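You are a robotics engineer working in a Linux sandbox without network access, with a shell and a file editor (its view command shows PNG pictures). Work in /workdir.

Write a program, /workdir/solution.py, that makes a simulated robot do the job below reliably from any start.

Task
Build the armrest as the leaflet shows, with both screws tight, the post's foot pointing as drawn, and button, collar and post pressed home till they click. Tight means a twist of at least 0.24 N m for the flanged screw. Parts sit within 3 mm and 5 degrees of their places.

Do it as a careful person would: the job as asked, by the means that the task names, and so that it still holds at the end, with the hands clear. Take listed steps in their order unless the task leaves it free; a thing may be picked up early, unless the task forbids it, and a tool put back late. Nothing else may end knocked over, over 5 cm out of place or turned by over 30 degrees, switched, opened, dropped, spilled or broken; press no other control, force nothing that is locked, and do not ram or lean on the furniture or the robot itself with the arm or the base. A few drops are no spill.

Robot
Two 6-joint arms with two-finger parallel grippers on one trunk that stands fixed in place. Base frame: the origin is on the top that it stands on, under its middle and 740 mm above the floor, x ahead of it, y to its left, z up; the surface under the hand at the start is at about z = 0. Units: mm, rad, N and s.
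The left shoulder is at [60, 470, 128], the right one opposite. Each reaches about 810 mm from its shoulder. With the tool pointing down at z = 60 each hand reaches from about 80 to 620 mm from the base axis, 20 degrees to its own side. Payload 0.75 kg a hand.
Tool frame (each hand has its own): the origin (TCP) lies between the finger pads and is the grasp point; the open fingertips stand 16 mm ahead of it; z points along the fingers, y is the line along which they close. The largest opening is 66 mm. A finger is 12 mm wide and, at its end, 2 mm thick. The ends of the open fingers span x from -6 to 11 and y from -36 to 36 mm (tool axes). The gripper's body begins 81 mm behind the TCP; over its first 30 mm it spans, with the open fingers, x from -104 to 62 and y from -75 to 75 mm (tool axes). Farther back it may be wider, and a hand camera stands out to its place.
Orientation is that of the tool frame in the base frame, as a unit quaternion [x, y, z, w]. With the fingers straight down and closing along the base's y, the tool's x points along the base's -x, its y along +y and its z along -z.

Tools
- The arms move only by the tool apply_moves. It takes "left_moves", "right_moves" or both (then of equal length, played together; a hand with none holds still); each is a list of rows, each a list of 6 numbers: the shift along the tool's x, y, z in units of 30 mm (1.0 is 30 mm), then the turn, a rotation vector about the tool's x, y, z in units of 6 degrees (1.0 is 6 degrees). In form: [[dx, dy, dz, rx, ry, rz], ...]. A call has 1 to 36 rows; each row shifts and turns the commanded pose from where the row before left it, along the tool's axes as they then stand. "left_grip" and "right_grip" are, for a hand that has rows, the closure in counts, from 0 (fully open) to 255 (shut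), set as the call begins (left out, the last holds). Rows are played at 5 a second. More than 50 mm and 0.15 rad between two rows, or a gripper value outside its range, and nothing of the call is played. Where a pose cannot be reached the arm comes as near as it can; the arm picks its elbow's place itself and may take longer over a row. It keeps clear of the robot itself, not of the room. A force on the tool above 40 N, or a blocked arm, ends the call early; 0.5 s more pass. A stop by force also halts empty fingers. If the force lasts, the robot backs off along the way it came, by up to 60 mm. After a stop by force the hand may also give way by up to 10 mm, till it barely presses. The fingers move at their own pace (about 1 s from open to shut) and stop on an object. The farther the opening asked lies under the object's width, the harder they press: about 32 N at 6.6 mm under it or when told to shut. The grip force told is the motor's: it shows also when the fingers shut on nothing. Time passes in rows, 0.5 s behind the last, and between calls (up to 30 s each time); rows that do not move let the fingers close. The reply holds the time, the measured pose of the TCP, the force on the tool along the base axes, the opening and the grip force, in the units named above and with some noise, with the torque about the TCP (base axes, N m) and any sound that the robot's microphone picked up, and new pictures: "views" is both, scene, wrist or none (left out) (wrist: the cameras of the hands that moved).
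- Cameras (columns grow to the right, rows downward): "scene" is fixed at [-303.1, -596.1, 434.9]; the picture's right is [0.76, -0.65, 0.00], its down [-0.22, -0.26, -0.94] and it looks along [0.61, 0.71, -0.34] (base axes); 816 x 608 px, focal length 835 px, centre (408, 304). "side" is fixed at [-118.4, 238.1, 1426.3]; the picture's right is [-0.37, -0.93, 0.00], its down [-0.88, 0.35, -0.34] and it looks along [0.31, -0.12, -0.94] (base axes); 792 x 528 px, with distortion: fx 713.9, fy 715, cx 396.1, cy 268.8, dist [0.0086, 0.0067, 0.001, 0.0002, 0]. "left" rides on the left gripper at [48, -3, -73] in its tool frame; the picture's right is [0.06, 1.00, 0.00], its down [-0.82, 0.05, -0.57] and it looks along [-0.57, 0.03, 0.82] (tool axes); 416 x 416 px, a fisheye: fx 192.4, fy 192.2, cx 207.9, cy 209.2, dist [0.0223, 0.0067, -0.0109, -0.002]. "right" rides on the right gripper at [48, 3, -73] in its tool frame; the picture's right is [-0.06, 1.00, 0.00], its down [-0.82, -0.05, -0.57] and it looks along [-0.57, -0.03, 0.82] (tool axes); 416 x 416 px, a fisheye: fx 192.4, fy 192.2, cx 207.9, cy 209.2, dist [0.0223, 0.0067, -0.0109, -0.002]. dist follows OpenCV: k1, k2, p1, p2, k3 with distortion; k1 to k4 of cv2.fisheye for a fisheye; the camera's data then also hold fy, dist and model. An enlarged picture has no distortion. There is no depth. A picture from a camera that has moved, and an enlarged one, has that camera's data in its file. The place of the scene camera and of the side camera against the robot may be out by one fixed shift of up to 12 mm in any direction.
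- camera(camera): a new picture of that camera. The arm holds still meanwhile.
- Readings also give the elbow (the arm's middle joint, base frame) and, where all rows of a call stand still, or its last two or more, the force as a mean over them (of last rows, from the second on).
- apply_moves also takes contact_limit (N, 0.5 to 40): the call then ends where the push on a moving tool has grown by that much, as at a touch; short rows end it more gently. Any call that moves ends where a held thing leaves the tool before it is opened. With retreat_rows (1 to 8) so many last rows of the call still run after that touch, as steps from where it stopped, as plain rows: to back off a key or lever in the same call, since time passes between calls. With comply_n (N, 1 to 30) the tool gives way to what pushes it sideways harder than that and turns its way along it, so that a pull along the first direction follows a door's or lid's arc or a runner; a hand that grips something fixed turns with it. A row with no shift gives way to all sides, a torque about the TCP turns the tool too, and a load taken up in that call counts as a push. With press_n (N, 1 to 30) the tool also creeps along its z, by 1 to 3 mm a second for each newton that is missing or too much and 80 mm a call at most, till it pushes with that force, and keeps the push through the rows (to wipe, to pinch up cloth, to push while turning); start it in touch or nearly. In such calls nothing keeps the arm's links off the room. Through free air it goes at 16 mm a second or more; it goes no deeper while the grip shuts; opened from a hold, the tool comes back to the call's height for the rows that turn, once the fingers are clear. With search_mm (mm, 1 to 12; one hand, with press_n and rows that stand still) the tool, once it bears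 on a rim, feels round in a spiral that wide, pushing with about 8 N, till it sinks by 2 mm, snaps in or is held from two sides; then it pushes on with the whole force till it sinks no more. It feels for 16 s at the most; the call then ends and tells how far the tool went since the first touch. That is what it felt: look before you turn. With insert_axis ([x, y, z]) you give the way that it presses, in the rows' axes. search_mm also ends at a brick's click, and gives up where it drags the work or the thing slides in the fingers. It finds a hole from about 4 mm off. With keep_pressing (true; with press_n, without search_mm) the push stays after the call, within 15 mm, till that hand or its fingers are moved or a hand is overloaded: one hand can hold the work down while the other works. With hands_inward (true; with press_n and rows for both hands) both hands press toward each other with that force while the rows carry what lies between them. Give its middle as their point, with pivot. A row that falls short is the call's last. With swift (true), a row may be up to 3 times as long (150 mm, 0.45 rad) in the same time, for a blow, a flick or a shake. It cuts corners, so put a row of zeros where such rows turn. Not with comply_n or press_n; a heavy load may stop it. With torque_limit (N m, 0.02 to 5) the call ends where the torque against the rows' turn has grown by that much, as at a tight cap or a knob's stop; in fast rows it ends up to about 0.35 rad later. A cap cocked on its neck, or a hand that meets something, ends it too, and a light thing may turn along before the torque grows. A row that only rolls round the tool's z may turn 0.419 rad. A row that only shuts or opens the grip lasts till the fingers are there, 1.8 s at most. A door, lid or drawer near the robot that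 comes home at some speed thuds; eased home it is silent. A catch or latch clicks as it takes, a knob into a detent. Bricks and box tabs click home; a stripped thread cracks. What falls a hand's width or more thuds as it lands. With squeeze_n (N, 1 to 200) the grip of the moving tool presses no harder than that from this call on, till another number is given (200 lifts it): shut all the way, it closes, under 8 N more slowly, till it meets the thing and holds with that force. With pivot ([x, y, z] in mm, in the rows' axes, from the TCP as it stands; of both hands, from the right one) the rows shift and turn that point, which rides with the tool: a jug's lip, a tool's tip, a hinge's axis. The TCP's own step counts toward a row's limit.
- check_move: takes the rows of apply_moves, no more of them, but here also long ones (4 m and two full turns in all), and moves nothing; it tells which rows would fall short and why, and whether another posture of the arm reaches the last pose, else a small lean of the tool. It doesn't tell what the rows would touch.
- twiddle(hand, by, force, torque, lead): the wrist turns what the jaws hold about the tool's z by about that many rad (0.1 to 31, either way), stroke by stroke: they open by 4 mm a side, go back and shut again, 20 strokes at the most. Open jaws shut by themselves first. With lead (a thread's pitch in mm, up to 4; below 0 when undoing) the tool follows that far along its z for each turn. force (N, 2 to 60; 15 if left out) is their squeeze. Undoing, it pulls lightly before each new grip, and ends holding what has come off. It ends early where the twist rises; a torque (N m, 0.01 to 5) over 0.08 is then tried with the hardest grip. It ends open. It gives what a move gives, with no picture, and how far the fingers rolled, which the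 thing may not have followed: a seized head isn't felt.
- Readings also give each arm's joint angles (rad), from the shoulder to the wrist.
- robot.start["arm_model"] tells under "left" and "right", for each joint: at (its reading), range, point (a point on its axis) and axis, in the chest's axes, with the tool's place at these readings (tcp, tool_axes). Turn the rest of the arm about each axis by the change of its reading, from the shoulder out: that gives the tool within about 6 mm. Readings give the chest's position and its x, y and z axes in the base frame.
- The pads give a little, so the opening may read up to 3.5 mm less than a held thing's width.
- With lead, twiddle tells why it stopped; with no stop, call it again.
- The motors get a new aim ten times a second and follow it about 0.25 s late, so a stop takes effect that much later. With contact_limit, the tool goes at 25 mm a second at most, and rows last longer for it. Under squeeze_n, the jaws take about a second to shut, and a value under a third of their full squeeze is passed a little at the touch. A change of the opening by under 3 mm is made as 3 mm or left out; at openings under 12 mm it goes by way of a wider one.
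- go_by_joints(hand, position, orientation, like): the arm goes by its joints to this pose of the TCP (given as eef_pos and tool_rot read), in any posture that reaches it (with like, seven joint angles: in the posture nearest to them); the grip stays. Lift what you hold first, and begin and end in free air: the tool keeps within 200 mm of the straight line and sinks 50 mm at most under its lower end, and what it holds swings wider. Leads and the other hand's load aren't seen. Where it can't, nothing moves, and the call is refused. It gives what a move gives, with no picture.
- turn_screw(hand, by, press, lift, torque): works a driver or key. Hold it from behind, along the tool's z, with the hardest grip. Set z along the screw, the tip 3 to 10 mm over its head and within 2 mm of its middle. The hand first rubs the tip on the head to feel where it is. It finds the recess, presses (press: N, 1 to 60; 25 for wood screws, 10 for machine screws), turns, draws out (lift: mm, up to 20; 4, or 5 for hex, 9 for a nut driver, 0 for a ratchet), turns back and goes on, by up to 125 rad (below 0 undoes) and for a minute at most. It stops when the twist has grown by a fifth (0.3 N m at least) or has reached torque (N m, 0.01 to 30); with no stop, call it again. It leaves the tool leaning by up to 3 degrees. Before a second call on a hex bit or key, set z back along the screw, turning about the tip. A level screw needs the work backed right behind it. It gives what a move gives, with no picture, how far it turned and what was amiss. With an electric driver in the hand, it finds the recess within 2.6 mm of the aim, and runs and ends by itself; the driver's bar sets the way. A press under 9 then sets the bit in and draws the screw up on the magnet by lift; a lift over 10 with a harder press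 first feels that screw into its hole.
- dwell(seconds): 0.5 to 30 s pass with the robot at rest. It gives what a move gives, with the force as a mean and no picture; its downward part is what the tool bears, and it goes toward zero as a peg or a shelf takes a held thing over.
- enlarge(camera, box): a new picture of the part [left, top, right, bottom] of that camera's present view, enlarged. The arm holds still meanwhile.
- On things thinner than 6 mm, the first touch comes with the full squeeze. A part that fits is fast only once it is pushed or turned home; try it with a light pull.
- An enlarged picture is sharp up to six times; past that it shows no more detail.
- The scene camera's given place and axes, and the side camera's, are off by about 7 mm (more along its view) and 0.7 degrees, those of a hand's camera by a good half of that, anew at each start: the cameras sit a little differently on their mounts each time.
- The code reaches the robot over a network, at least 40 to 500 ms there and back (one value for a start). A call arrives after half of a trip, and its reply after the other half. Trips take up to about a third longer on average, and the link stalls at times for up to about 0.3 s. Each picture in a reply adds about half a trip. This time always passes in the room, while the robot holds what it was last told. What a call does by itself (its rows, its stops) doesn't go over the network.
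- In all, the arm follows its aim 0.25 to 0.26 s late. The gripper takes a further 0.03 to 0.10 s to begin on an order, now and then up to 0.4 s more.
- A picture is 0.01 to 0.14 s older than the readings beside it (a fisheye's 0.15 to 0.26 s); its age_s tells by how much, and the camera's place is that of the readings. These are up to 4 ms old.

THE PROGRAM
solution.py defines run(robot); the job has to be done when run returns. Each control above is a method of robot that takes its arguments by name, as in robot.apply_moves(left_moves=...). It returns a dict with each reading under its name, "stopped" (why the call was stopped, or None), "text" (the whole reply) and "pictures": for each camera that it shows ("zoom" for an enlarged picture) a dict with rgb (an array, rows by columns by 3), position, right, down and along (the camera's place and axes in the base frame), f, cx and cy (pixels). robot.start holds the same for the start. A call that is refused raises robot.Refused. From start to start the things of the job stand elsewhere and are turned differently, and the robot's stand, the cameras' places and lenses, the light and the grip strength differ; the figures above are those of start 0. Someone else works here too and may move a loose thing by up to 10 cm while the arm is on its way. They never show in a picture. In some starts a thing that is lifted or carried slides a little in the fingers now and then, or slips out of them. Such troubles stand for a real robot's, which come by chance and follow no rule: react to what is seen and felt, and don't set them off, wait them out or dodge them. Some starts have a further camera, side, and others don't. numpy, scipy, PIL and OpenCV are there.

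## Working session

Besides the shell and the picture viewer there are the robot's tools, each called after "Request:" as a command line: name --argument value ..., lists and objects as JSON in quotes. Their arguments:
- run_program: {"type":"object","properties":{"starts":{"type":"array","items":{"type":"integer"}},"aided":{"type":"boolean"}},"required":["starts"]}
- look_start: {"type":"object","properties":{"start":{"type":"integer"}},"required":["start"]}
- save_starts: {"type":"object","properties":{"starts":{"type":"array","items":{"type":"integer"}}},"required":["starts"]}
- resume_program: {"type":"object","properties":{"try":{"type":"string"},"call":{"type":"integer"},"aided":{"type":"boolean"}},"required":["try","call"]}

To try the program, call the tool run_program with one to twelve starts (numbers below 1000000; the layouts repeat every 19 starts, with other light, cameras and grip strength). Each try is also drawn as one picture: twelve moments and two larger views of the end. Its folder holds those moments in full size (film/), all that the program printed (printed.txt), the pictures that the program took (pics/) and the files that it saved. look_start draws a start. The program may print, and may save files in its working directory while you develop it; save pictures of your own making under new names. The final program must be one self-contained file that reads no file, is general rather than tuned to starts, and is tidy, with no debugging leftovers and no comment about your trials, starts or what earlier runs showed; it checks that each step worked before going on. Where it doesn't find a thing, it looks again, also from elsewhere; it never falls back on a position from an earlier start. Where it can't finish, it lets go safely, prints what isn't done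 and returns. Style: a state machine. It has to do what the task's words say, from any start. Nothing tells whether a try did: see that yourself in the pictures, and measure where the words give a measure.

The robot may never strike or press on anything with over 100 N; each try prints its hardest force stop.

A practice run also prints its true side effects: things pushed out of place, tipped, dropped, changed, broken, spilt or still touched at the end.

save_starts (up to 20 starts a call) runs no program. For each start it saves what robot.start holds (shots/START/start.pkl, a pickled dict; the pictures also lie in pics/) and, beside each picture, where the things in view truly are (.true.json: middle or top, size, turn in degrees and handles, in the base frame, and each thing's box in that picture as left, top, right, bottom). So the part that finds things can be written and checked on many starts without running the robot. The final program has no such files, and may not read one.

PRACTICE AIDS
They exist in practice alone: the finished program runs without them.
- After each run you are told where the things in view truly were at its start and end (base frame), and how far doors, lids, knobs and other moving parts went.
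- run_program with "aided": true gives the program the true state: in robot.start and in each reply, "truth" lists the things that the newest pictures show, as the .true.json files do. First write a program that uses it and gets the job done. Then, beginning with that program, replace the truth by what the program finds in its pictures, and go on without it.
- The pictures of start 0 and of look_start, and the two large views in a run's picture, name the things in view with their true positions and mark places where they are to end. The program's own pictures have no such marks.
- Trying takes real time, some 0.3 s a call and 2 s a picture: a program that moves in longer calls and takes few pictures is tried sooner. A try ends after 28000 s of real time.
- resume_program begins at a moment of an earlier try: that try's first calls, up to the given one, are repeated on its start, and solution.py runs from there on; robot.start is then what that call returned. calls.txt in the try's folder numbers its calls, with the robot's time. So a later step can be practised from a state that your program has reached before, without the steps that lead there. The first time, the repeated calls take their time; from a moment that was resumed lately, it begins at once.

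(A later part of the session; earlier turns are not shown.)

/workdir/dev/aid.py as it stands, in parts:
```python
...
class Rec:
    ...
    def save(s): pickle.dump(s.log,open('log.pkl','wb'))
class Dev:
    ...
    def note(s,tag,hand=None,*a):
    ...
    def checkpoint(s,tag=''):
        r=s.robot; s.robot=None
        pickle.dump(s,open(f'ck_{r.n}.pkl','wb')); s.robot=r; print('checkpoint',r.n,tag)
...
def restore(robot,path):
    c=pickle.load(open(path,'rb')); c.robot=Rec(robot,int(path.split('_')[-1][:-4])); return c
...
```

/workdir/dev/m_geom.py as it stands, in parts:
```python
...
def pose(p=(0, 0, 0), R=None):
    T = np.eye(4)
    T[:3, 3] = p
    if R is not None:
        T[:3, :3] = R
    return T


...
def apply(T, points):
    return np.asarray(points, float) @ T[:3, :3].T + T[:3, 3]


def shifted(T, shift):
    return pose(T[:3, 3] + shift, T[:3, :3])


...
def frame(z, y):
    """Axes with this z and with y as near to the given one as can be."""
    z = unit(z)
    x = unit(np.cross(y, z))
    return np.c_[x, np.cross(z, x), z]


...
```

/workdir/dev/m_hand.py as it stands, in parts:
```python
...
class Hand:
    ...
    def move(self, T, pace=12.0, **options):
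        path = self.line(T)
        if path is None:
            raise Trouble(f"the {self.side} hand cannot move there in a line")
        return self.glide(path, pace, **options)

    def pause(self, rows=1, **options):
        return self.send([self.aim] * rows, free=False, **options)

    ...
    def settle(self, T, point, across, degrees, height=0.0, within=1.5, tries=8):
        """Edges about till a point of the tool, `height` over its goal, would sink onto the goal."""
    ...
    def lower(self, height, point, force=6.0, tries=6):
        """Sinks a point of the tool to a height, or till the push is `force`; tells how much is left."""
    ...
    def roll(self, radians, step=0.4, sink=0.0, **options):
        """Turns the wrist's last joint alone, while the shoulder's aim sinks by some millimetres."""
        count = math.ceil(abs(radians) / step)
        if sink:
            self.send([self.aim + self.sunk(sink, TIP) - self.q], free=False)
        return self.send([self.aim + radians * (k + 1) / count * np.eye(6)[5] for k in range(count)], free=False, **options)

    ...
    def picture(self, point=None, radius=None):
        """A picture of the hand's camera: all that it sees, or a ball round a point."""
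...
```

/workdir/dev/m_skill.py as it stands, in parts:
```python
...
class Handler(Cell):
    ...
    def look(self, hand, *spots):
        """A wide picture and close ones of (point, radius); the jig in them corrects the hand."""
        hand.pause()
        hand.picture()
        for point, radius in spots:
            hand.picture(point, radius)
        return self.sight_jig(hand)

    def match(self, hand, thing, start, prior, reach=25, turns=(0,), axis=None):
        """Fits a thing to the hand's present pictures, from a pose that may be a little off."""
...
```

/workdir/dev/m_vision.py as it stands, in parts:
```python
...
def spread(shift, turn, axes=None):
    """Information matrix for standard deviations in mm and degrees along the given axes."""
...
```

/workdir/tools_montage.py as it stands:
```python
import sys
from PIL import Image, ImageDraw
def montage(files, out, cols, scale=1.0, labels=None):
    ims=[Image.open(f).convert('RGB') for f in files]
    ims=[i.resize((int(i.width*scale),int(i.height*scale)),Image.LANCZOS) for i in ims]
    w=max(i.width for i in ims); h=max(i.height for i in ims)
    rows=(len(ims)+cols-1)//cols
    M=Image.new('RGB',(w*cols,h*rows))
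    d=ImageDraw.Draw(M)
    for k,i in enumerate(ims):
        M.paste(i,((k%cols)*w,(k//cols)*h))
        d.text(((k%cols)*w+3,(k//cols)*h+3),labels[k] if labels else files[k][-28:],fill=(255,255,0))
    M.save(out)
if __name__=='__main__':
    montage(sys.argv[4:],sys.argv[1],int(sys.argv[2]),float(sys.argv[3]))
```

```bash
cd /workdir; cat dev/m_plan.py dev/m_cell.py dev/m_skill.py
```

```text
from m_hand import *
from m_parts import *


# ---------------------------------------------------------------------------
# Planning: clearance, routes, and stances for taking and leaving parts
# ---------------------------------------------------------------------------
class Room:
    """The solids that one arm has to keep clear of."""

    def __init__(self, placed, balls=()):
        solids = []
        for shape, T in placed:
            solids += [(apply(T, middle), T[:3, :3], half, False) for middle, half in shape.boxes]
            solids += [(apply(T, (x, y, (z0 + z1) / 2)), T[:3, :3], vec(r, r, (z1 - z0) / 2), True) for x, y, r, z0, z1 in shape.drums]
        solids += [(ball[:3], np.eye(3), np.full(3, ball[3]), True) for ball in balls]
        self.middles, self.axes, self.halves, self.drums = (np.array(column) for column in zip(*solids))

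    def distances(self, points, chosen):
        local = np.abs((points[None] - self.middles[chosen, None]) @ self.axes[chosen])
        drums = self.drums[chosen]
        local[drums, :, 0] = np.hypot(local[drums, :, 0], local[drums, :, 1])
        local[drums, :, 1] = 0
        out = local - self.halves[chosen, None]
        return np.linalg.norm(np.maximum(out, 0), axis=2) + np.minimum(out.max(2), 0)

    def clearance(self, balls, far=60.0):
        """The least distance of any of the balls from any solid, up to `far`."""
        middle = balls[:, :3].mean(0)
        extent = (np.linalg.norm(balls[:, :3] - middle, axis=1) + balls[:, 3]).max()
        near = np.flatnonzero(self.distances(middle[None], slice(None))[:, 0] < extent + far)
        return min(far, (self.distances(balls[:, :3], near) - balls[:, 3]).min()) if len(near) else far


def placed_balls(T, balls):
    return np.c_[apply(T, balls[:, :3]), balls[:, 3]]


def arm_balls(hand, q):
    """Balls along the upper arm and the forearm."""
    q = q + hand.calibration.bend(q)
    elbow, wrist = hand.chain.links(q)[:2]
    shoulder = hand.chain.shoulder
    corner = shoulder + 300 * (rot_z(q[0]) @ rot_y(q[1]))[:, 2]
    centres = np.r_[np.linspace(shoulder, corner, 6), np.linspace(elbow, wrist, 7)]
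    return np.c_[centres + hand.calibration.x[9:12], np.full(len(centres), 28.0)]


class Stance:
    """One hand at one grasp of a part in one place: joints there, backed off, and lifted."""
    BACK = 42.0

    def __init__(self, hand, grasp, place, joints, opening, cost):
        self.hand, self.grasp, self.place, self.opening, self.cost = hand, grasp, place, opening, cost
        self.q, self.backed, self.lifted = joints
        self.T = place @ grasp.tool


class Planner:
    POSTURE = vec(0, 0.3, 1.3, 0, 1.5, 0)

    def __init__(self, cell, hand, thing=None):
        """Plans for this hand, with the thing it is about to move left out of the room."""
        self.cell, self.hand, self.thing = cell, hand, thing
        placed = [(t.kind.shape, t.T) for t in cell.things if t.T is not None and t is not thing and t is not hand.held]
        self.solids = placed + [(cell.jig_shape, cell.jig), (cell.wall_shape, cell.jig)]
        self.room = Room(self.solids)

    def joints(self, T, near=None):
        """Joint angles for a pose in the usual posture, well off the arm's limits."""
        hand = self.hand
        reach = T[:3, 3] - hand.chain.hand * T[:3, 2] - hand.chain.shoulder
        if np.linalg.norm(reach) > 640 or math.hypot(*reach[:2]) < 120 or math.hypot(*(T[:3, 3] - hand.chain.shoulder)[:2]) < 170:
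            return None
        q = hand.joints_for(T, self.POSTURE if near is None else near, 0.12)
        if q is None or q[4] < 0.3 or abs(q[3]) > 2.3 or self.stretch(q) > 599:
            return None
        return q

    def stretch(self, q):
        return np.linalg.norm(self.hand.chain.links(q + self.hand.calibration.bend(q))[1] - self.hand.chain.shoulder)

    def stance(self, grasp, place, lift=30.0, plays=(7, 5, 3.5), bench=0.8):
        """The stance for this grasp and place if the hand has room for it, else None."""
        T = place @ grasp.tool
        if T[2, 2] > 0.1 or (place[2, 3] < 60 and abs(T[2, 1]) > 0.5):
            return None
        joints = []
        for goal in (T, T @ pose(-Stance.BACK * EZ), shifted(T, lift * EZ)):
            joints.append(self.joints(goal, joints[0] if joints else None))
            if joints[-1] is None or np.abs(joints[-1] - joints[0]).max() > 1.0:
                return None
        if self.room.clearance(arm_balls(self.hand, joints[0])) < 5:
            return None
        own = Room([(self.thing.kind.shape, place)]) if self.thing else None
        for play in plays:
            opening = min(Hand.OPEN, round(grasp.width + 2 * play))
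            balls = hand_balls(opening)
            margins = np.interp(balls[:, 2], (-80, -20, 16), (7, 3, 1))
            balls = np.c_[balls[:, :3], balls[:, 3] + margins]
            swept = np.vstack([placed_balls(T @ pose(-back * EZ), balls) for back in (0, 12, 28)])
            low = placed_balls(T, hand_balls(opening))
            if (low[:, 2] - low[:, 3] - 2 * (margins - 1)).min() < bench:
                return None
            room = self.room.clearance(swept, 10)
            if room > 0 and (own is None or own.clearance(swept, 10) > 0):
                stretch = max(self.stretch(q) for q in joints)
                cost = (grasp.cost + (angle(T[:3, 2], -EZ) / 25) ** 2 + (max(0, stretch - 560) / 25) ** 2 + (plays[0] - play) / 2
                        + 1.5 * max(0, 1 - room / 8) + max(0, abs(joints[0][5]) - 2.2) + 2 * max(0, 0.7 - joints[0][4]))
                return Stance(self.hand, grasp, place, joints, opening, cost)
        return None

    def stances(self, grasps, places, **options):
        """The cheapest stance for each of the grasps that has one."""
        found = {}
        for grasp in grasps:
            options_here = [s for s in (self.stance(grasp, place, **options) for place in places) if s]
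            if options_here:
                found[grasp] = min(options_here, key=lambda s: s.cost)
        return found

    # -- routes ------------------------------------------------------------
    def margin(self, q, balls, room):
        """Clearance of the hand, its load and the arm; the bench counts half."""
        moved = placed_balls(self.hand.calibration.forward(q), balls)
        return min(room.clearance(moved, 35), room.clearance(arm_balls(self.hand, q), 35) + 10, (moved[:, 2] - moved[:, 3]).min() / 2)

    def raised(self, q, height):
        """The same pose higher up, drawn in toward the shoulder where the reach asks for it."""
        T = self.hand.calibration.forward(q)
        inward = unit((self.hand.chain.shoulder - T[:3, 3]) * (1, 1, 0))
        for pull in (0, 0.25, 0.5, 0.8):
            found = self.joints(shifted(T, height * (EZ + pull * inward)), q)
            if found is not None and np.abs(found - q).max() < 1.2:
                return found
        return None

    def route(self, goal, opening):
        """Joint angles along a roomy way to the goal, or None."""
        hand, start = self.hand, self.hand.q
        balls = hand_balls(int(round(opening)))
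        if hand.held:
            balls = np.r_[balls, np.c_[apply(hand.hold, hand.held.kind.points), np.ones(len(hand.held.kind.points))]]
        other = self.cell.other(hand)
        room = Room(self.solids + ([(self.thing.kind.shape, self.thing.T)] if self.thing and self.thing is not hand.held else []),
                    np.r_[arm_balls(other, other.q), placed_balls(other.T, hand_balls(66)[-21:])] + (0, 0, 0, 15))
        least = min(8, self.margin(start, balls, room) - 1.5, self.margin(goal, balls, room) - 1.5)
        legs = {}

        def leg(a, b):
            key = a.tobytes() + b.tobytes()
            if key not in legs:
                length = max(apart(hand.chain.forward(a), hand.chain.forward(b))[0], 200 * np.abs(b - a).max())
                path = np.linspace(a, b, int(length / 14) + 2)[1:]
                cost = length
                for q in path:
                    margin = self.margin(q, balls, room)
                    cost += length / len(path) * 12 * max(0, 1 - margin / 32) ** 2 if margin > least else math.inf
                    if cost == math.inf:
                        break
                legs[key] = (cost, list(path))
            return legs[key]

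        def ends(q):
            return [[]] + [[up] for up in (self.raised(q, height) for height in (45, 100, 170)) if up is not None]

        firsts, lasts, best = ends(start), ends(goal), (math.inf, None)
        detours = [[]] + [[self.POSTURE * (0, 1, 1, 1, 1, 0) + (start + goal) / 2 * (1, 0, 0, 0, 0, 1) - (0, back, 0, 0, -back, 0)]
                          for back in (0.1, 0.35, 0.6)]
        for detour in detours:
            for first in firsts:
                for last in lasts:
                    points = [start] + first + detour + last + [goal]
                    cost, path = 25.0 * len(points), []
                        if cost < best[0]:
                            cost, path = cost + leg(a, b)[0], path + leg(a, b)[1]
                    best = min(best, (cost, path), key=lambda option: option[0])
            if best[1] is not None:
                break
        return best[1]
from m_plan import *


# ---------------------------------------------------------------------------
# The bench: the jig, the things on it and both hands
# ---------------------------------------------------------------------------
class Cell:
    def __init__(self, robot):
        self.robot = robot
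        self.lens = {side: View(robot.start["pictures"][side]) for side in ("left", "right")}
        self.hands = [Hand(self, side) for side in ("left", "right")]
        self.jig_shape, self.wall_shape = jig_shape(), wall_shape()
        self.jig = None
        self.things = []
        self.heard = []

    def call(self, control, **arguments):
        reply = getattr(self.robot, control)(**arguments)
        if "left_eef_pos" in reply:
            for hand in self.hands:
                hand.read(reply)
        return reply

    def other(self, hand):
        return self.hands[1 - self.hands.index(hand)]

    def where(self, thing):
        for hand in self.hands:
            if hand.held is thing:
                return hand.T @ hand.hold
        return thing.T

    def screens(self, skip=None, grow=1.0):
        """What may hide an edge."""
        found = [(t.kind.shape, self.where(t), grow) for t in self.things if t is not skip and t.T is not None]
        return found if skip is self.jig_shape else found + [(self.jig_shape, self.jig, -0.6)]

    def sight_jig(self, hand):
        """Corrects the hand's calibration by the jig as its present pictures show it."""
        T, others = hand.T, self.screens(self.jig_shape)
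        lever = np.eye(6)
        lever[:3, 3:] = cross(np.eye(3), self.jig[:3, 3] - T[:3, 3]).T
        doubt = lever @ hand.calibration.doubt(hand.q) @ lever.T
        prior = np.linalg.inv(4 * doubt)
        sure = math.degrees(math.sqrt(np.trace(doubt[3:, 3:]))) < 0.9
        views = sorted(hand.views, key=lambda v: v.f)
        start = self.jig
        if not sure:
            start = search_shape(views[0], self.jig_shape, start, 36, others, turns=range(-8, 9, 2))[1]
            fits = []
            for tip in ((0, 0), (2.5, 0), (-2.5, 0), (0, 2.5), (0, -2.5)):
                tipped = nudged(start, np.r_[0, 0, 0, np.radians(tip), 0])
                fits.append(fit_shape(views[:1], self.jig_shape, tipped, prior, others, (5, 4, 3, 2), self.jig))
            start = max(fits, key=lambda f: f.share - 0.3 * f.rms).T
        else:
            start = fit_shape(views[:1], self.jig_shape, start, prior, others, (3, 2), self.jig).T
        fit = fit_shape(views, self.jig_shape, start, prior, others, (4, 2.5, 2), self.jig)
        if fit.share < 0.55 or fit.count < 80:
            return fit
        information = np.linalg.inv(fit.cov) - prior + spread(100, 30)
        error = np.linalg.solve(information, np.linalg.inv(fit.cov) @ gap(fit.T, self.jig))
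        error = np.where(np.abs(error) < 2 * np.abs(gap(fit.T, self.jig)) + 1e-3, error, gap(fit.T, self.jig))
        back = np.linalg.inv(lever)
        hand.calibration.learn(hand.q, self.jig @ inv(nudged(self.jig, error)) @ T, 2 * back @ np.linalg.inv(information) @ back.T)
        hand.refresh()
        return fit
from m_cell import *


# ---------------------------------------------------------------------------
# Handling: going places, looking closely, taking a part and setting it in
# ---------------------------------------------------------------------------
def nearest_twin(kind, T, wanted):
    """The pose that looks the same as T and is turned least from the wanted one."""
    best = min((T @ twin for twin in kind.twins), key=lambda option: apart(option, wanted)[1])
    if kind.round:
        best[:3, :3] = turn_onto(wanted[:3, 2], best[:3, 2]) @ wanted[:3, :3]
    return best


class Handler(Cell):
    PARKED = {"left": pose((340, 380, 250), about(EZ, -20) @ DOWN), "right": pose((300, -430, 250), about(EZ, 20) @ DOWN)}

    def park(self, hand):
        if apart(hand.T, self.PARKED[hand.side])[0] > 40:
            self.drive(hand, hand.joints_for(self.PARKED[hand.side], Planner.POSTURE))

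    def drive(self, hand, goal, opening=None, thing=None):
        path = Planner(self, hand, thing).route(goal, max(hand.opening, opening or 0))
        if path is None:
            raise Trouble(f"no free way for the {hand.side} hand")
        if hand.glide(path, 28 if hand.held else 42, opening=opening)["stopped"]:
            raise Trouble(f"the {hand.side} hand was stopped on its way")

    def travel(self, hand, goal, opening=None, thing=None):
        self.park(self.other(hand))
        self.drive(hand, goal, opening, thing)

    def look(self, hand, *spots):
        """A wide picture and close ones of (point, radius); the jig in them corrects the hand."""
        hand.pause()
        hand.picture()
        for point, radius in spots:
            hand.picture(point, radius)
        return self.sight_jig(hand)

    def match(self, hand, thing, start, prior, reach=25, turns=(0,), axis=None):
        """Fits a thing to the hand's present pictures, from a pose that may be a little off."""
        shape, others = thing.kind.shape, self.screens(thing)
        views = sorted(hand.views, key=lambda v: v.f)[-2:]
        views = views[-1:] if thing.kind.radius < 40 else views
        starts = [start, search_shape(views[-1], shape, start, reach, others, turns, axis, blur=2.5)[1]]
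        fits = [fit_shape(views, shape, T, prior, others, (10, 6, 3, 2), start) for T in starts]
        return max(fits, key=lambda f: f.share - 0.2 * f.rms)

    def inspect(self, hand, thing):
        """Measures a loose thing from where the hand stands."""
        self.look(hand, (thing.middle, thing.kind.radius + 16))
        fit = self.match(hand, thing, thing.T, spread((8, 8, 2.5), (1.5, 1.5, 8)), 70, (0,) if thing.kind.round else (-6, -3, 0, 3, 6), EZ)
        self.note("inspect", hand, thing, fit)
        if fit.share < 0.35:
            raise Trouble(f"the {thing.kind.name} is not where it was")
        thing.T = fit.T

    def measure_hold(self, hand):
        """Measures how the part sits in the fingers, from the present pictures."""
        T = hand.T
        fit = self.match(hand, hand.held, T @ hand.hold, spread((2, 0.8, 2.5), (2, 5, 2), T[:3, :3]))
        self.note("hold", hand, hand.held, fit)
        if fit.share > 0.35:
            hand.hold = inv(T) @ fit.T
        return fit

    def pick(self, thing, stance):
        hand, grasp = stance.hand, stance.grasp
        self.travel(hand, stance.backed, stance.opening, thing)
        self.inspect(hand, thing)
        place = nearest_twin(thing.kind, thing.T, stance.place)
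        T = place @ grasp.tool
        hand.move(T @ pose(-16 * EZ))
        hand.settle(T @ pose(-16 * EZ), TIP, 1.8, 2, within=4)
        hand.move(T, 6)
        hand.settle(T, TIP, 1.0, 1.5, within=1.0)
        self.note("at grasp", hand, gap(hand.T @ pose(TIP), T @ pose(TIP)))
        hold = inv(hand.T) @ place
        hand.pause(opening=0)
        hand.pause()
        self.note("closed", hand, hand.opening, hand.squeeze, grasp.width)
        if abs(hand.opening - grasp.width + 1.5) > 4:
            raise Trouble(f"the fingers did not close on the {thing.kind.name}")
        hand.held, hand.hold = thing, shifted(hold, -apply(hold, grasp.point)[1] * EY)
        hand.move(shifted(hand.T, 28 * EZ), 8)

    def release(self, hand, opening):
        thing = hand.held
        thing.T = hand.T @ hand.hold
        hand.pause(opening=opening)
        hand.held = hand.hold = None
        hand.move(hand.T @ pose(-Stance.BACK * EZ), 10)

    def direct_plan(self, thing, places, lift, grasps=None):
        """The best pair of stances that takes a thing from where it is to one of the places."""
        plans = []
        for hand in self.hands:
            planner = Planner(self, hand, thing)
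            leaves = planner.stances(grasps or thing.kind.grasps, places, lift=lift, plays=(4, 2.5))
            takes = planner.stances(leaves, [thing.T @ twin for twin in thing.kind.twins])
            plans += [(take, leaves[grasp]) for grasp, take in takes.items()]
        return min(plans, key=lambda plan: plan[0].cost + 1.5 * plan[1].cost, default=None)

    def hover(self, stance, height, spots):
        """Brings the held part over its place, as the hand's camera sees both."""
        hand = stance.hand
        self.travel(hand, stance.lifted)
        hand.move(shifted(stance.place, height * EZ) @ inv(hand.hold), 6)
        self.look(hand, *spots)
        return self.measure_hold(hand)

    def tool_for(self, hand, place):
        """The tool's pose that puts the held part at a place."""
        return nearest_twin(hand.held.kind, place, hand.T @ hand.hold) @ inv(hand.hold)

    def note(self, *things):
        pass
```

```bash
cd /workdir; cat dev/aid.py dev/fake.py dev/trace.py dev/ba2.py dev/util.py; echo ------; cat solution.py; echo -----; cat tmp/sol_008.py; ls tmp
```

```text
from m_skill import *
import pickle, os, copy
from util import overlay, tile
np.set_printoptions(linewidth=200,suppress=True,precision=2)
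DEG=vec(1,1,1,57.3,57.3,57.3)
def tr(robot,name): return [t for t in robot.start['truth'] if t['name']==name]
class Rec:
    """dev wrapper: logs every call"""
    def __init__(s,robot,n=0):
        s.r=robot; s.log=[('start',{},robot.start)]; s.Refused=robot.Refused; s.start=robot.start; s.n=n; s.time=0; s.last=robot.start
    def __getattr__(s,name):
        def f(**k):
            r=getattr(s.r,name)(**k); s.log.append((name,k,r)); s.n+=1
            if 'time_s' in r: s.time=r['time_s']; s.last=r
            if r.get('stopped') or name not in('apply_moves','camera','enlarge') or any(x in k for x in('press_n','torque_limit')) or 'sound' in r['text'].lower():
                lines=[l for l in r['text'].split('\n') if not l.startswith(('left_','right_','chest','time_s'))]
                print(f'  [{s.n} {name}]',r.get('stopped'),' | '.join(lines)[:420])
            return r
        return f
    def save(s): pickle.dump(s.log,open('log.pkl','wb'))
class Dev:
    shots=0
    def note(s,tag,hand=None,*a):
        head=f'{s.robot.n} {s.robot.time:.0f}s {tag} {hand.side[0] if hand else ""}'
        if a and isinstance(a[-1],Fit):
            thing,f=a; s.shots+=1
            print(head,thing.kind.name,'share %.2f n %d rms %.2f'%(f.share,f.count,f.rms),'moved',gap(f.T,s.where(thing))*DEG,'p',f.p,f'#{s.shots}')
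            V=sorted(hand.views,key=lambda v:v.f)
            items=[(thing.kind.shape,f.T)]+[(sh,T) for sh,T,g in s.screens(thing)]
            tile([overlay(v,items) for v in V],len(V),f'n{s.shots:03d}_{tag}.png')
        else: print(head,*[np.round(x,2) if isinstance(x,(np.ndarray,float)) else x for x in a])
    def checkpoint(s,tag=''):
        r=s.robot; s.robot=None
        pickle.dump(s,open(f'ck_{r.n}.pkl','wb')); s.robot=r; print('checkpoint',r.n,tag)
class DevHandler(Dev,Handler): pass
def restore(robot,path):
    c=pickle.load(open(path,'rb')); c.robot=Rec(robot,int(path.split('_')[-1][:-4])); return c
NAMES={'backing plate':PLATE,'arm sleeve':SLEEVE,'button spring':SPRING,'flanged screw':SCREW,'height button':BUTTON,'guide collar':COLLAR,'arm post':POST}
def driver_kind():
    s=Shape(); s.solid(-52,0,0,32,50,17); s.solid(50,0,0,18,52,5); return Kind('driver',s)
def things_from_truth(truth,post=None):
    out=[Thing(POLE,np.eye(4))]
    for t in truth:
        c=vec(*t['centre']); R=about(EZ,t['yaw'])
        if t['name']=='leaflet': out.append(Thing(LEAFLET,pose((c[0],c[1],0),about(EZ,t['yaw']+90))@pose((-96.5,0,0))))
        elif t['name']=='cross screwdriver': out.append(Thing(driver_kind(),pose((c[0],c[1],0),R)))
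        elif t['name']=='arm post':
            R=about(EZ,post[0])@about(EY,post[1]); out.append(Thing(POST,pose(c-R@POST.middle,R)))
        elif t['name'] in NAMES: out.append(Thing(NAMES[t['name']],pose((c[0],c[1],t['foot_top_z'][0]),R)))
    return out
def warm_up(c):
    L,R=c.hands
    def goq(h,T):
        q=h.joints_for(T); return h.glide(list(np.linspace(h.q,q,13)[1:]))
    goq(L,c.PARKED['left'])
    for h,sg in ((R,-1),(L,1)):
        for i,(dx,dy,z,yaw,tilt) in enumerate(((-40,110,200,20,0),(-150,150,190,-30,10),(-60,90,150,80,10))):
            T=pose(apply(c.jig,(dx,sg*dy,z))); hd=heading(T[:3,3]-h.chain.shoulder)
            T[:3,:3]=about(about(EZ,hd)@EY,-tilt)@about(EZ,-sg*yaw)@DOWN
            if h.joints_for(T) is None: continue
            goq(h,T)
            if i==0: h.pause(); f=h.calibrate_mount(); print('mount',round(f.share,2),gap(f.T,np.eye(4))*DEG)
            f=c.look(h,(apply(c.jig,(-30,sg*30,10)),150)); print('jig',round(f.share,2))
        if h is R: c.park(R)
"""dry run of planning only"""
from aid import *
class FakeRobot:
    Refused=Exception
    def __init__(s,n):
        import json,glob
        s.start=pickle.load(open(f'/workdir/shots/{n}/start.pkl','rb')); seen={}
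        for f in glob.glob(f'/workdir/shots/{n}/pics/*.true.json'):
            for t in json.load(open(f))['things']: seen[(t['name'],tuple(t['centre']))]=t
        s.start['truth']=list(seen.values())
import sys; sys.path.insert(0,'/workdir/dev')
from util import *
from m_cell import *
np.set_printoptions(linewidth=200,suppress=True,precision=1)
def trace(run,side,a,b):
    L=loadlog(run); st=L[0][2]
    ch=Chain(st['arm_model'][side],vec(*st['chest position']).round())
    def rd(reply):
        q = np.array(reply[side + "_joint angles"])[Chain.JOINTS] * ch.signs
        told = pose(reply[side + "_eef_pos"], Rotation.from_quat(reply[side + "_tool_rot"]).as_matrix())
        J, weights = ch.jacobian(q), vec(0.15, 0.15, 0.15, 1e-3, 1e-3, 1e-3) ** -2
        H = (J.T * weights) @ J + np.eye(6) / 6e-4 ** 2
        return q + np.linalg.solve(H, (J.T * weights) @ gap(told, ch.forward(q)))
    q=rd(st); aim=q.copy()
    for i,(n,k,r) in enumerate(L):
        if n=='apply_moves' and side+'_moves' in k:
            T=ch.forward(aim)
            for row in k[side+'_moves']:
                T=T@pose(np.array(row[:3])*30,rot(np.radians(np.array(row[3:])*6)))
            a2=ch.inverse(T,aim,-1); q2=rd(r)
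            if a<=i<=b: print(i,len(k[side+'_moves']),'dA',np.clip((a2-aim)*1e3,-999,999).round().astype(int), 'dq',np.clip((q2-q)*1e3,-999,999).round().astype(int),'a-q',((a2-q2)*1e3).round().astype(int),'p',ch.forward(q2)[:3,3],'F',r[side+'_force'],r[side+'_gripper_width'])
            aim,q=(q2 if r['stopped'] else a2),q2
if __name__=='__main__': trace(sys.argv[1],sys.argv[2],int(sys.argv[3]),int(sys.argv[4]))
"""dimension adjustment: groups of (views,[(maker,T,prior)]) with free object poses, cameras fixed"""
from aid import *
from util import *
def bundle(G,d,keys,reaches=(8,6,4,3,2,2,2),sigma=2.0):
    d0=dict(d)
    for reach in reaches:
        n=len(keys)+6*len(G); H=np.zeros((n,n)); g=np.zeros(n); tot=[]
        for i,k in enumerate(keys): H[i,i]=1/sigma**2; g[i]=(d0[k]-d[k])/sigma**2
        shapes={}
        for gi,it in enumerate(G):
            V,m,T,prior,T0,others=it; o=len(keys)+6*gi
            H[o:o+6,o:o+6]+=prior; g[o:o+6]+=prior@gap(T0,T)
            if m not in shapes:
                s=m(d); ders={}
                for k in keys:
                    for eps in (1e-3,-1e-3):
                        s2=m({**d,k:d[k]+eps})
                        if s2.rows.shape==s.rows.shape: ders[k]=(s2,eps); break
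                shapes[m]=(s,ders)
            s,ders=shapes[m]
            for v in V:
                eye=apply(inv(T),v.T[:3,3]); P,t,ow,w=s.edges(eye)
                keep=v.shows(v.project(apply(T,P)),3)&~s.hides(eye,P+0.5*ow)
                for sh,To,gr in others: keep&=~sh.hides(apply(inv(To),v.T[:3,3]),apply(inv(To)@T,P),gr)
                if keep.sum()<5: continue
                W=apply(T,P[keep]); u,nn=edge_normals(v,W,t[keep]@T[:3,:3].T,ow[keep]@T[:3,:3].T)
                off,st=edge_steps(v,u,nn,reach); tr=st/(st+8)
                b=np.argmax(tr*np.exp(-.5*(off/reach)**2),1)[:,None]; r=np.take_along_axis(off,b,1)[:,0]; tr=np.take_along_axis(tr,b,1)[:,0]
                ww=tr*np.clip(1-(r/reach)**2,0,1)**2; r=np.where(ww>0,r,0); tot.append(np.abs(r[ww>0]))
                J=np.zeros((len(W),n)); Jo=np.einsum('ni,nij->nj',nn,pixel_jacobian(v,W,T[:3,3])); J[:,o:o+6]=Jo
                for k,(s2,eps) in ders.items():
                    P2=s2.edges(eye)[0]
                    if P2.shape==P.shape: J[:,keys.index(k)]=(((P2-P)[keep]/eps)@T[:3,:3].T*Jo[:,:3]).sum(1)
                H+=(J.T*ww)@J; g+=(J.T*ww)@r
        x=np.linalg.solve(H,g)
        for i,k in enumerate(keys): d[k]+=x[i]
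        for gi,it in enumerate(G): it[2]=nudged(it[2],x[len(keys)+6*gi:][:6])
    sd=np.sqrt(np.diag(np.linalg.inv(H)))
    print('med',np.median(np.concatenate(tot)).round(3),{k:'%.2f±%.2f'%(d[k],sd[i]) for i,k in enumerate(keys)})
    return d
import sys, pickle, json, glob
sys.path.insert(0,'/workdir/dev')
from m_vision import *
from PIL import Image, ImageDraw
def loadlog(run):
    return pickle.load(open(glob.glob(f'/workdir/runs/{run}*/log.pkl')[0],'rb'))
def loadpic(png):
    d=json.load(open(png[:-4]+'.json')); d['rgb']=np.array(Image.open(png).convert('RGB')); return d
def ortho(views,x0,x1,y0,y1,z,s=3,grid=10):
    xs=np.arange(x1,x0,-1/s); ys=np.arange(y1,y0,-1/s)
    P=np.stack(list(np.meshgrid(xs,ys,indexing='ij'))+[np.full((len(xs),len(ys)),float(z))],-1)
    out=np.zeros(P.shape[:2]+(3,),np.uint8)
    for v in views:
        u=v.project(P); m=v.shows(u); out[m]=sample(v.rgb,u)[m]
    if grid:
        for x in range(int(np.ceil(x0/grid))*grid,int(x1),grid):
            r=int(round((x1-x)*s)); out[r:r+1,::3]=(255,0,0) if x%50==0 else (0,0,0)
            if x%20==0: cv2.putText(out,str(x),(0,r),0,0.35,(255,255,0))
        for y in range(int(np.ceil(y0/grid))*grid,int(y1),grid):
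            r=int(round((y1-y)*s)); out[::3,r:r+1]=(255,0,0) if y%50==0 else (0,0,0)
            if y%20==0: cv2.putText(out,str(y),(r-8,10),0,0.35,(255,255,0))
    return out
def overlay(v,items,others=(),k=1,col=(0,255,0)):
    im=cv2.resize(v.rgb,None,fx=k,fy=k,interpolation=cv2.INTER_CUBIC)
    for sh,T in items:
        P=seen_edges(v,sh,T,[(s,t,-0.4) for s,t in items if s is not sh or t is not T]+list(others))[0]
        for u in v.project(apply(T,P)):
            cv2.circle(im,(int(round(((u[0]+.5)*k-.5)*16)),int(round(((u[1]+.5)*k-.5)*16))),10,col,-1,cv2.LINE_AA,4)
    return im
def tile(ims,cols,path):
    h=max(i.shape[0] for i in ims); w=max(i.shape[1] for i in ims); rows=(len(ims)+cols-1)//cols
    M=np.zeros((rows*h,cols*w,3),np.uint8)
    for k,i in enumerate(ims):
        if i.ndim==2: i=np.dstack([i]*3)
        M[k//cols*h:k//cols*h+i.shape[0],k%cols*w:k%cols*w+i.shape[1]]=i
    Image.fromarray(M).save(path)
------
import sys; sys.path.insert(0,'/workdir/dev')
from aid import *
def run(robot):
    c=restore(robot,'/workdir/runs/008_start0/ck_97.pkl'); b=c.robot; h=c.hands[1]
    def rel(tag):
        P=inv(c.jig)@h.T@h.hold; print(tag,b.n,'t',b.time,'tip',P[:3,3],'axis',P[:3,2],'F',h.force,'w',h.opening,b.last['right_wrist_torque'],'roll %.2f'%h.q[5])
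    def see():
        h.views=[]; c.look(h,(apply(c.jig,(0,-85,56)),26)); c.measure_hold(h); rel('seen')
    try:
        th=sorted([t for t in c.things if t.kind.name=='screw'],key=lambda t:t.T[1,3])[0]; th.kind=SCREW
        target=c.jig@pose((0,-84.5,50))
        take,leave=c.direct_plan(th,[target@t for t in SCREW.twins],30,SCREW_UPRIGHT)
        pl=Planner(c,h,th); opts=[s for s in (pl.stance(SCREW_UPRIGHT[0],shifted(target,-6*EZ)@t,plays=(4,)) for t in SCREW.twins) if s]
        print('rolls',sorted(round(s.q[5],2) for s in opts))
        leave=min((s for s in opts if s.q[5]>-1.6),key=lambda s:s.q[5])
        c.pick(th,take); h.pause(); h.picture(); h.picture(apply(h.T@h.hold,th.kind.middle),22); c.measure_hold(h); print('hold',h.hold[:3,3],h.hold[:3,2])
        leave.place=shifted(leave.place,6*EZ)
        c.hover(leave,9,[(apply(c.jig,(0,-40,45)),110),(apply(c.jig,(0,-85,58)),26)]); rel('hover')
        T=c.tool_for(h,target); point=h.hold[:3,3].copy()
        e=h.settle(T,point,0.7,2,height=5,within=2); rel('settled %.1f'%e)
        left=h.lower(44,point); rel('lowered'); see()
        c.checkpoint('lowered')
        for k in range(3):
            h.roll(1.0,0.25); rel('rolled')
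        see(); c.checkpoint('rolled')
    finally: b.save()
-----
import sys; sys.path.insert(0,'/workdir/dev')
from aid import *
def put(c,thing,target,lift,entry,release,spots,grasps=None):
    plan=c.direct_plan(thing,[shifted(target,release*EZ)@t for t in thing.kind.twins],lift,grasps)
    take,leave=plan; h=take.hand
    print('plan',h.side,'tilt',take.grasp.tilt,take.cost,leave.cost,take.opening)
    c.pick(thing,take)
    h.pause(); h.picture(); h.picture(apply(h.T@h.hold,thing.kind.middle),thing.kind.radius+10); c.measure_hold(h)
    c.hover(leave,entry+6-release,spots)
    T=c.tool_for(h,shifted(target,(entry+2)*EZ)); h.move(T,4)
    point=apply(h.hold,(0,0,0))
    e=h.settle(T,point,(0.6,0.6,2,0.8,0.8,0.4)); c.note('settled',h,e,gap(h.T@h.hold,T@h.hold)*DEG)
    return h,leave
def run(robot):
    b=Rec(robot); c=DevHandler(b); t0=time.time()
    try:
        p=tr(robot,'arm pad')[0]['centre']; c.jig=pose((p[0],p[1],0))
        c.things=things_from_truth(robot.start['truth'],(304,-88.5) if p[1]==35 else (278,-88.5))
        get=lambda k:[t for t in c.things if t.kind is k]
        warm_up(c); c.checkpoint('warm')
        for kind,z,entry in((PLATE,38,12),(SLEEVE,42,8)):
            th=get(kind)[0]; target=c.jig@pose((0,0,z),about(EZ,-90))
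            h,leave=put(c,th,target,30,entry,3 if kind is PLATE else 0,[(apply(c.jig,(0,0,45)),125)])
            T=c.tool_for(h,shifted(target,(2 if kind is PLATE else -1)*EZ)); h.move(T,3,free=False); h.pause()
            c.note('down',h,gap(h.T@h.hold,T@h.hold)*DEG,h.force)
            c.release(h,leave.opening); th.T=target; c.inspect(h,th); th.T=target
            c.checkpoint(kind.name)
        screws=sorted(get(SCREW),key=lambda t:t.T[1,3])
        th=screws[0]; target=c.jig@pose((0,-85,50))
        h,leave=put(c,th,target,30,0,0,[(apply(c.jig,(0,-40,45)),110),(apply(c.jig,(0,-85,58)),26)],SCREW.grasps[:1])
        c.checkpoint('screw over')
        T=c.tool_for(h,shifted(target,-3*EZ)); h.move(T,2,free=False); h.pause()
        c.note('down',h,gap(h.T@h.hold,T@h.hold)*DEG,h.force)
        c.look(h,(apply(c.jig,(0,-85,58)),26)); c.measure_hold(h); print(apply(inv(c.jig)@h.T@h.hold,(0,0,0)))
        c.checkpoint('screw down')
        r=c.call('twiddle',hand=h.side,by=6,lead=1.0); print(r['text']); h.views=[]
        c.look(h,(apply(c.jig,(0,-85,58)),26)); c.measure_hold(h); print(apply(inv(c.jig)@h.T@h.hold,(0,0,0)))
    finally:
        print('real',time.time()-t0); b.save()
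G.pkl
ba.py
d.json
fing.pkl
kin.pkl
m1.png
m2.png
sol_008.py
t.py
t10.py
t11.py
t12.py
t13.py
t14.py
t15.py
t16.py
t17.py
t18.py
t2.py
t3.py
t4.py
t5.py
t6.py
t7.py
t8.py
t9.py
```

View /workdir/start0/pics/000_scene.png

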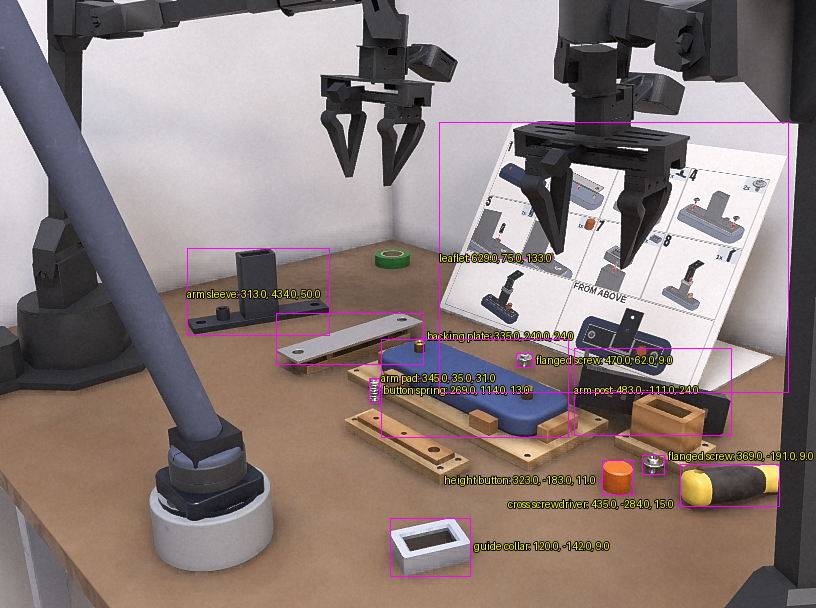

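```bash
cd /workdir; cat runs/012_start0/printed.txt | cut -c1-260 | tail -40; ls runs/012_start0 pics; python3 - <<'E'
import json,glob
seen={}
for f in glob.glob('/workdir/shots/0/pics/*.true.json'):
    for t in json.load(open(f))['things']: seen[(t['name'],tuple(t['centre']))]=t
for t in seen.values(): print({k:v for k,v in t.items() if k!='box'})
E
```

```text
rolls [np.float64(-2.93), np.float64(-1.36), np.float64(-1.1), np.float64(-0.83), np.float64(-0.57), np.float64(-0.31), np.float64(-0.05), np.float64(0.21), np.float64(1.78)]
102 122s inspect r screw share 0.97 n 153 rms 0.41 moved [ 0.84  0.03 -0.95  0.43 -0.99 -0.02] p [ 369.84 -190.97   -0.95] #9
105 127s at grasp r [ 0.12 -0.29  0.26 -0.   -0.   -0.  ]
107 129s closed r 18.5 31.6 20
111 132s hold r screw share 0.94 n 110 rms 0.43 moved [ 0.67 -0.02 -0.04  0.06  0.18  0.01] p [ 370.28 -190.81   24.16] #10
hold [ 0.45 -0.1  25.91] [-0.01 -0.   -1.  ]
117 140s hold r screw share 0.98 n 115 rms 0.49 moved [ 0.01 -0.42  0.63 -0.78  0.38 -0.01] p [344.68 -49.7   58.61] #11
hover 117 t 140.3 tip [ -0.32 -84.7   58.61] axis [0.   0.02 1.  ] F [-0.13  0.26  1.51] w 18.5 [-0.2, 0.09, 0.03] roll -1.36
settled 0.7 120 t 144.2 tip [ -0.02 -84.43  53.71] axis [0.01 0.02 1.  ] F [-4.9 -6.8 -0.2] w 18.5 [-0.01, -0.04, -0.03] roll -1.36
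lowered 121 t 145.5 tip [  0.87 -83.69  49.22] axis [0.01 0.02 1.  ] F [-0.7  0.7  7.4] w 18.5 [-0.17, 0.11, 0.03] roll -1.36
124 146s hold r screw share 0.98 n 116 rms 0.48 moved [ 0.07 -0.05  0.12  0.05 -0.14  0.  ] p [345.69 -48.5   49.27] #12
seen 124 t 146.4 tip [  0.69 -83.5   49.27] axis [0.01 0.02 1.  ] F [-0.82 -0.67  7.34] w 18.5 [-0.13, 0.03, 0.06] roll -1.36
checkpoint 124 lowered
rolled 125 t 148.8 tip [ -0.27 -83.78  44.5 ] axis [0.03 0.01 1.  ] F [-0.4 -1.2  2.5] w 18.5 [-0.05, 0.15, 0.03] roll -0.37
rolled 126 t 150.3 tip [  0.22 -84.15  44.49] axis [ 0.02 -0.01  1.  ] F [-3.5 -6.7  0.9] w 18.5 [0.27, -0.02, -0.03] roll 0.63
rolled 127 t 151.9 tip [  0.71 -83.61  46.9 ] axis [ 0.   -0.02  1.  ] F [-2.  -3.7  9.6] w 18.5 [-0.08, -0.03, 0.05] roll 1.63
130 153s hold r screw share 0.91 n 111 rms 0.40 moved [ 0.94 -1.19 -2.92 -2.3  -0.58 -0.02] p [346.43 -49.43  44.45] #13
seen 130 t 152.8 tip [  1.43 -84.43  44.45] axis [-0.01  0.02  1.  ] F [-1.75 -3.34  9.98] w 18.5 [-0.11, 0.04, 0.01] roll 1.63
checkpoint 130 rolled
pics:

runs/012_start0:
calls.txt
ck_124.pkl
ck_130.pkl
film
film.png
log.pkl
n009_inspect.png
n010_hold.png
n011_hold.png
n012_hold.png
n013_hold.png
pics
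printed.txt
solution.py
{'name': 'backing plate', 'centre': [335.0, 240.0, 24.0], 'size': [204.0, 48.0, 4.0], 'yaw': 0.0, 'tilt': 0, 'foot_top_z': [22.0, 26.0]}
{'name': 'arm sleeve', 'centre': [313.0, 434.0, 50.0], 'size': [200.0, 42.0, 100.0], 'yaw': 164.0, 'tilt': 0, 'foot_top_z': [0.0, 100.0]}
{'name': 'button spring', 'centre': [269.0, 114.0, 13.0], 'size': [11.0, 11.0, 26.0], 'yaw': -168.0, 'tilt': 0, 'foot_top_z': [0.0, 26.0]}
{'name': 'flanged screw', 'centre': [470.0, 62.0, 9.0], 'size': [20.0, 20.0, 17.0], 'yaw': 33.0, 'tilt': 0, 'foot_top_z': [0.0, 17.0]}
{'name': 'flanged screw', 'centre': [369.0, -191.0, 9.0], 'size': [20.0, 20.0, 17.0], 'yaw': -156.0, 'tilt': 0, 'foot_top_z': [0.0, 17.0]}
{'name': 'height button', 'centre': [323.0, -183.0, 11.0], 'size': [27.0, 27.0, 22.0], 'yaw': -7.0, 'tilt': 0, 'foot_top_z': [0.0, 22.0]}
{'name': 'guide collar', 'centre': [120.0, -142.0, 9.0], 'size': [58.0, 38.0, 17.0], 'yaw': 159.0, 'tilt': 0, 'foot_top_z': [0.0, 17.0]}
{'name': 'arm post', 'centre': [483.0, -111.0, 24.0], 'size': [48.0, 97.0, 155.0], 'yaw': 1.0, 'tilt': 83, 'foot_top_z': [-19.0, 66.0]}
{'name': 'arm pad', 'centre': [345.0, 35.0, 31.0], 'size': [240.0, 85.0, 38.0], 'yaw': -90.0, 'tilt': 0, 'foot_top_z': [12.0, 50.0]}
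{'name': 'cross screwdriver', 'centre': [435.0, -284.0, 15.0], 'size': [204.0, 34.0, 31.0], 'yaw': -24.0, 'tilt': 0, 'foot_top_z': [0.0, 31.0], 'handles': [[383.0, -261.0, 15.0]]}
{'name': 'leaflet', 'centre': [629.0, 75.0, 133.0], 'size': [420.0, 193.0, 265.0], 'yaw': -90.0, 'tilt': 0, 'foot_top_z': [0.0, 265.0]}
```

```bash
cd /workdir; ls runs/012_start0/pics | tail; python3 tools_montage.py tmp/m1.png 2 1.5 $(ls runs/012_start0/pics/*.png | tail -4)
```

```text
139_zoom.json
139_zoom.png
146_right.json
146_right.png
147_zoom.json
147_zoom.png
152_right.json
152_right.png
153_zoom.json
153_zoom.png
```

View /workdir/tmp/m1.png

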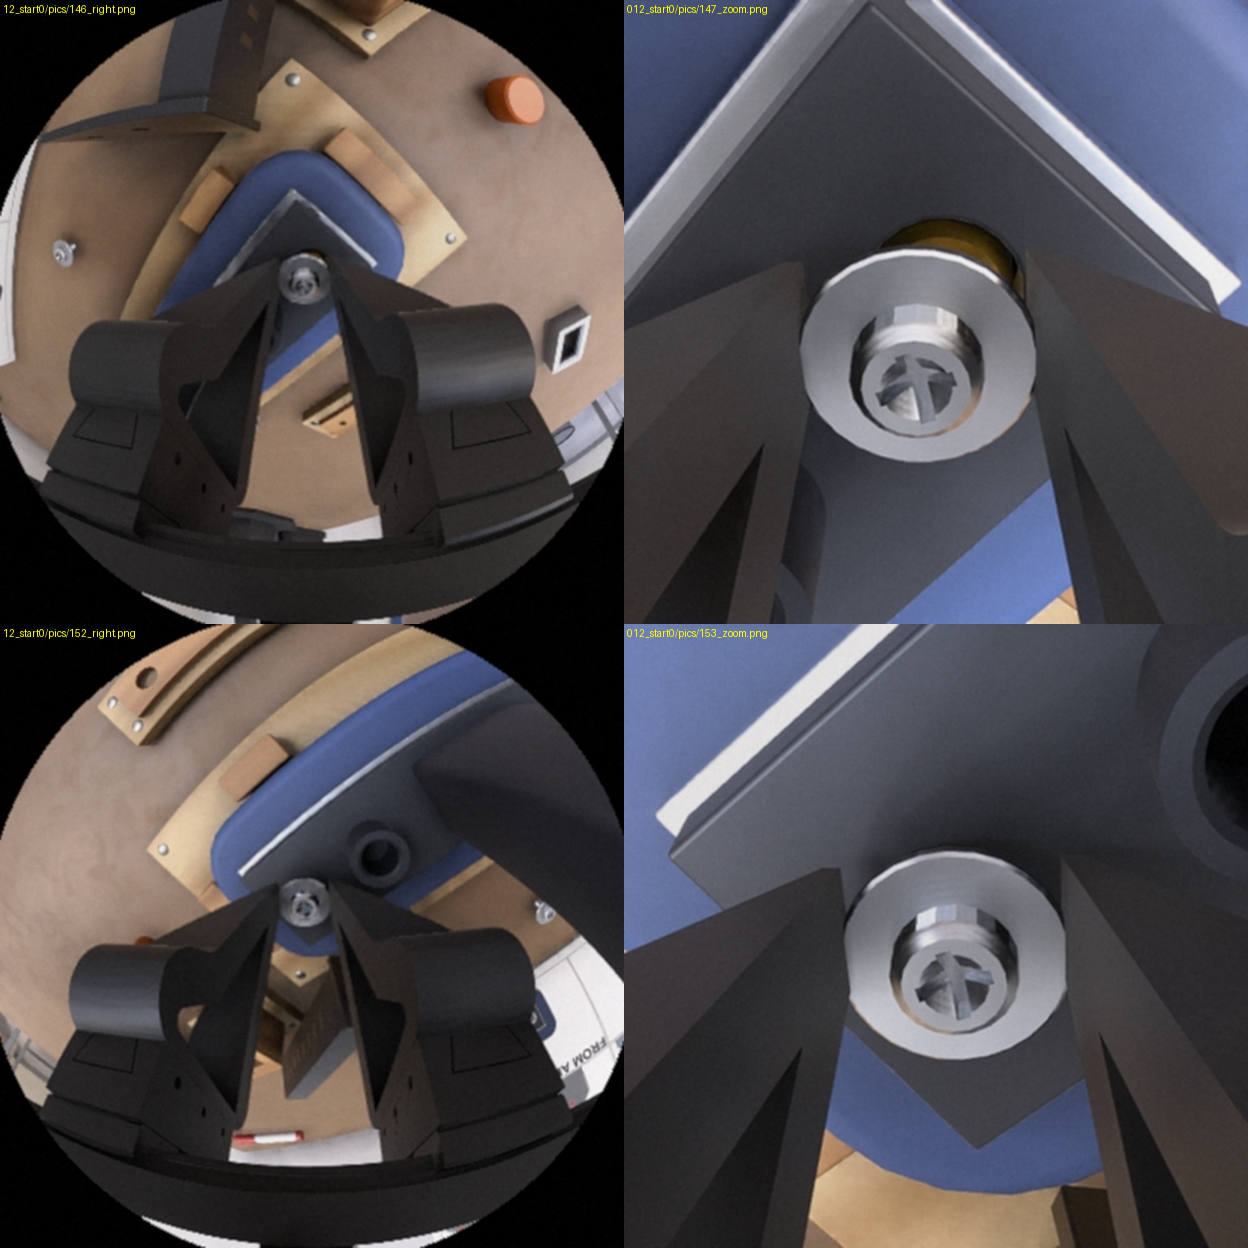

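```bash
cd /workdir; cat > solution.py <<'E'
import sys; sys.path.insert(0,'/workdir/dev')
from aid import *
def run(robot):
    c=restore(robot,'/workdir/runs/012_start0/ck_130.pkl'); b=c.robot; h=c.hands[1]
    th=h.held
    def rel(tag):
        P=inv(c.jig)@h.T; print(tag,b.n,'t',b.time,'axis at tips',apply(P,(0,0,16)),'F',h.force,'w',h.opening,b.last['right_wrist_torque'],'roll %.2f lag %.3f'%(h.q[5],h.aim[5]-h.q[5]))
    def see():
        h.views=[]; c.look(h,(apply(c.jig,(0,-85,56)),26))
        f=c.match(h,th,th.T,spread((0.6,0.6,3),(1,1,8))); c.note('screw',h,th,f); th.T=f.T; print('screw at',apply(inv(c.jig),f.p),f.T[:3,2])
    try:
        th.T=h.T@h.hold; h.pause(opening=24); h.held=None; rel('open')
        h.roll(-0.9); rel('back'); see()
        up=shifted(h.T,6*EZ); h.move(up,4); 
        P=th.T@pose((0,0,13.6)); R=frame(-EZ,h.T[:3,1]); T=pose(P[:3,3]-R@vec(1.5,0,16),R)
        h.pause(opening=17)
        h.roll(-1.0-h.q[5]); rel('mid')
        R=frame(-EZ,h.T[:3,1]); T=pose(P[:3,3]-R@vec(1.0,0,16),R)
        e=h.settle(T,TIP,0.8,1.5,height=3,within=2); rel('settled %.1f'%e)
        h.lower(apply(T,TIP)[2],TIP); rel('lowered')
        c.checkpoint('head')
        for k in range(4):
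            h.roll(-2.8-h.aim[5],opening=17); rel('back')
            h.pause(opening=0); rel('closed')
            if k==0: h.picture(apply(c.jig,(0,-85,56)),26)
            h.roll(1.5-h.aim[5],sink=0.7); rel('rolled')
            see()
            h.pause(opening=17)
        c.checkpoint('4 strokes')
    finally: b.save()
E
```

```text
(no output)
```

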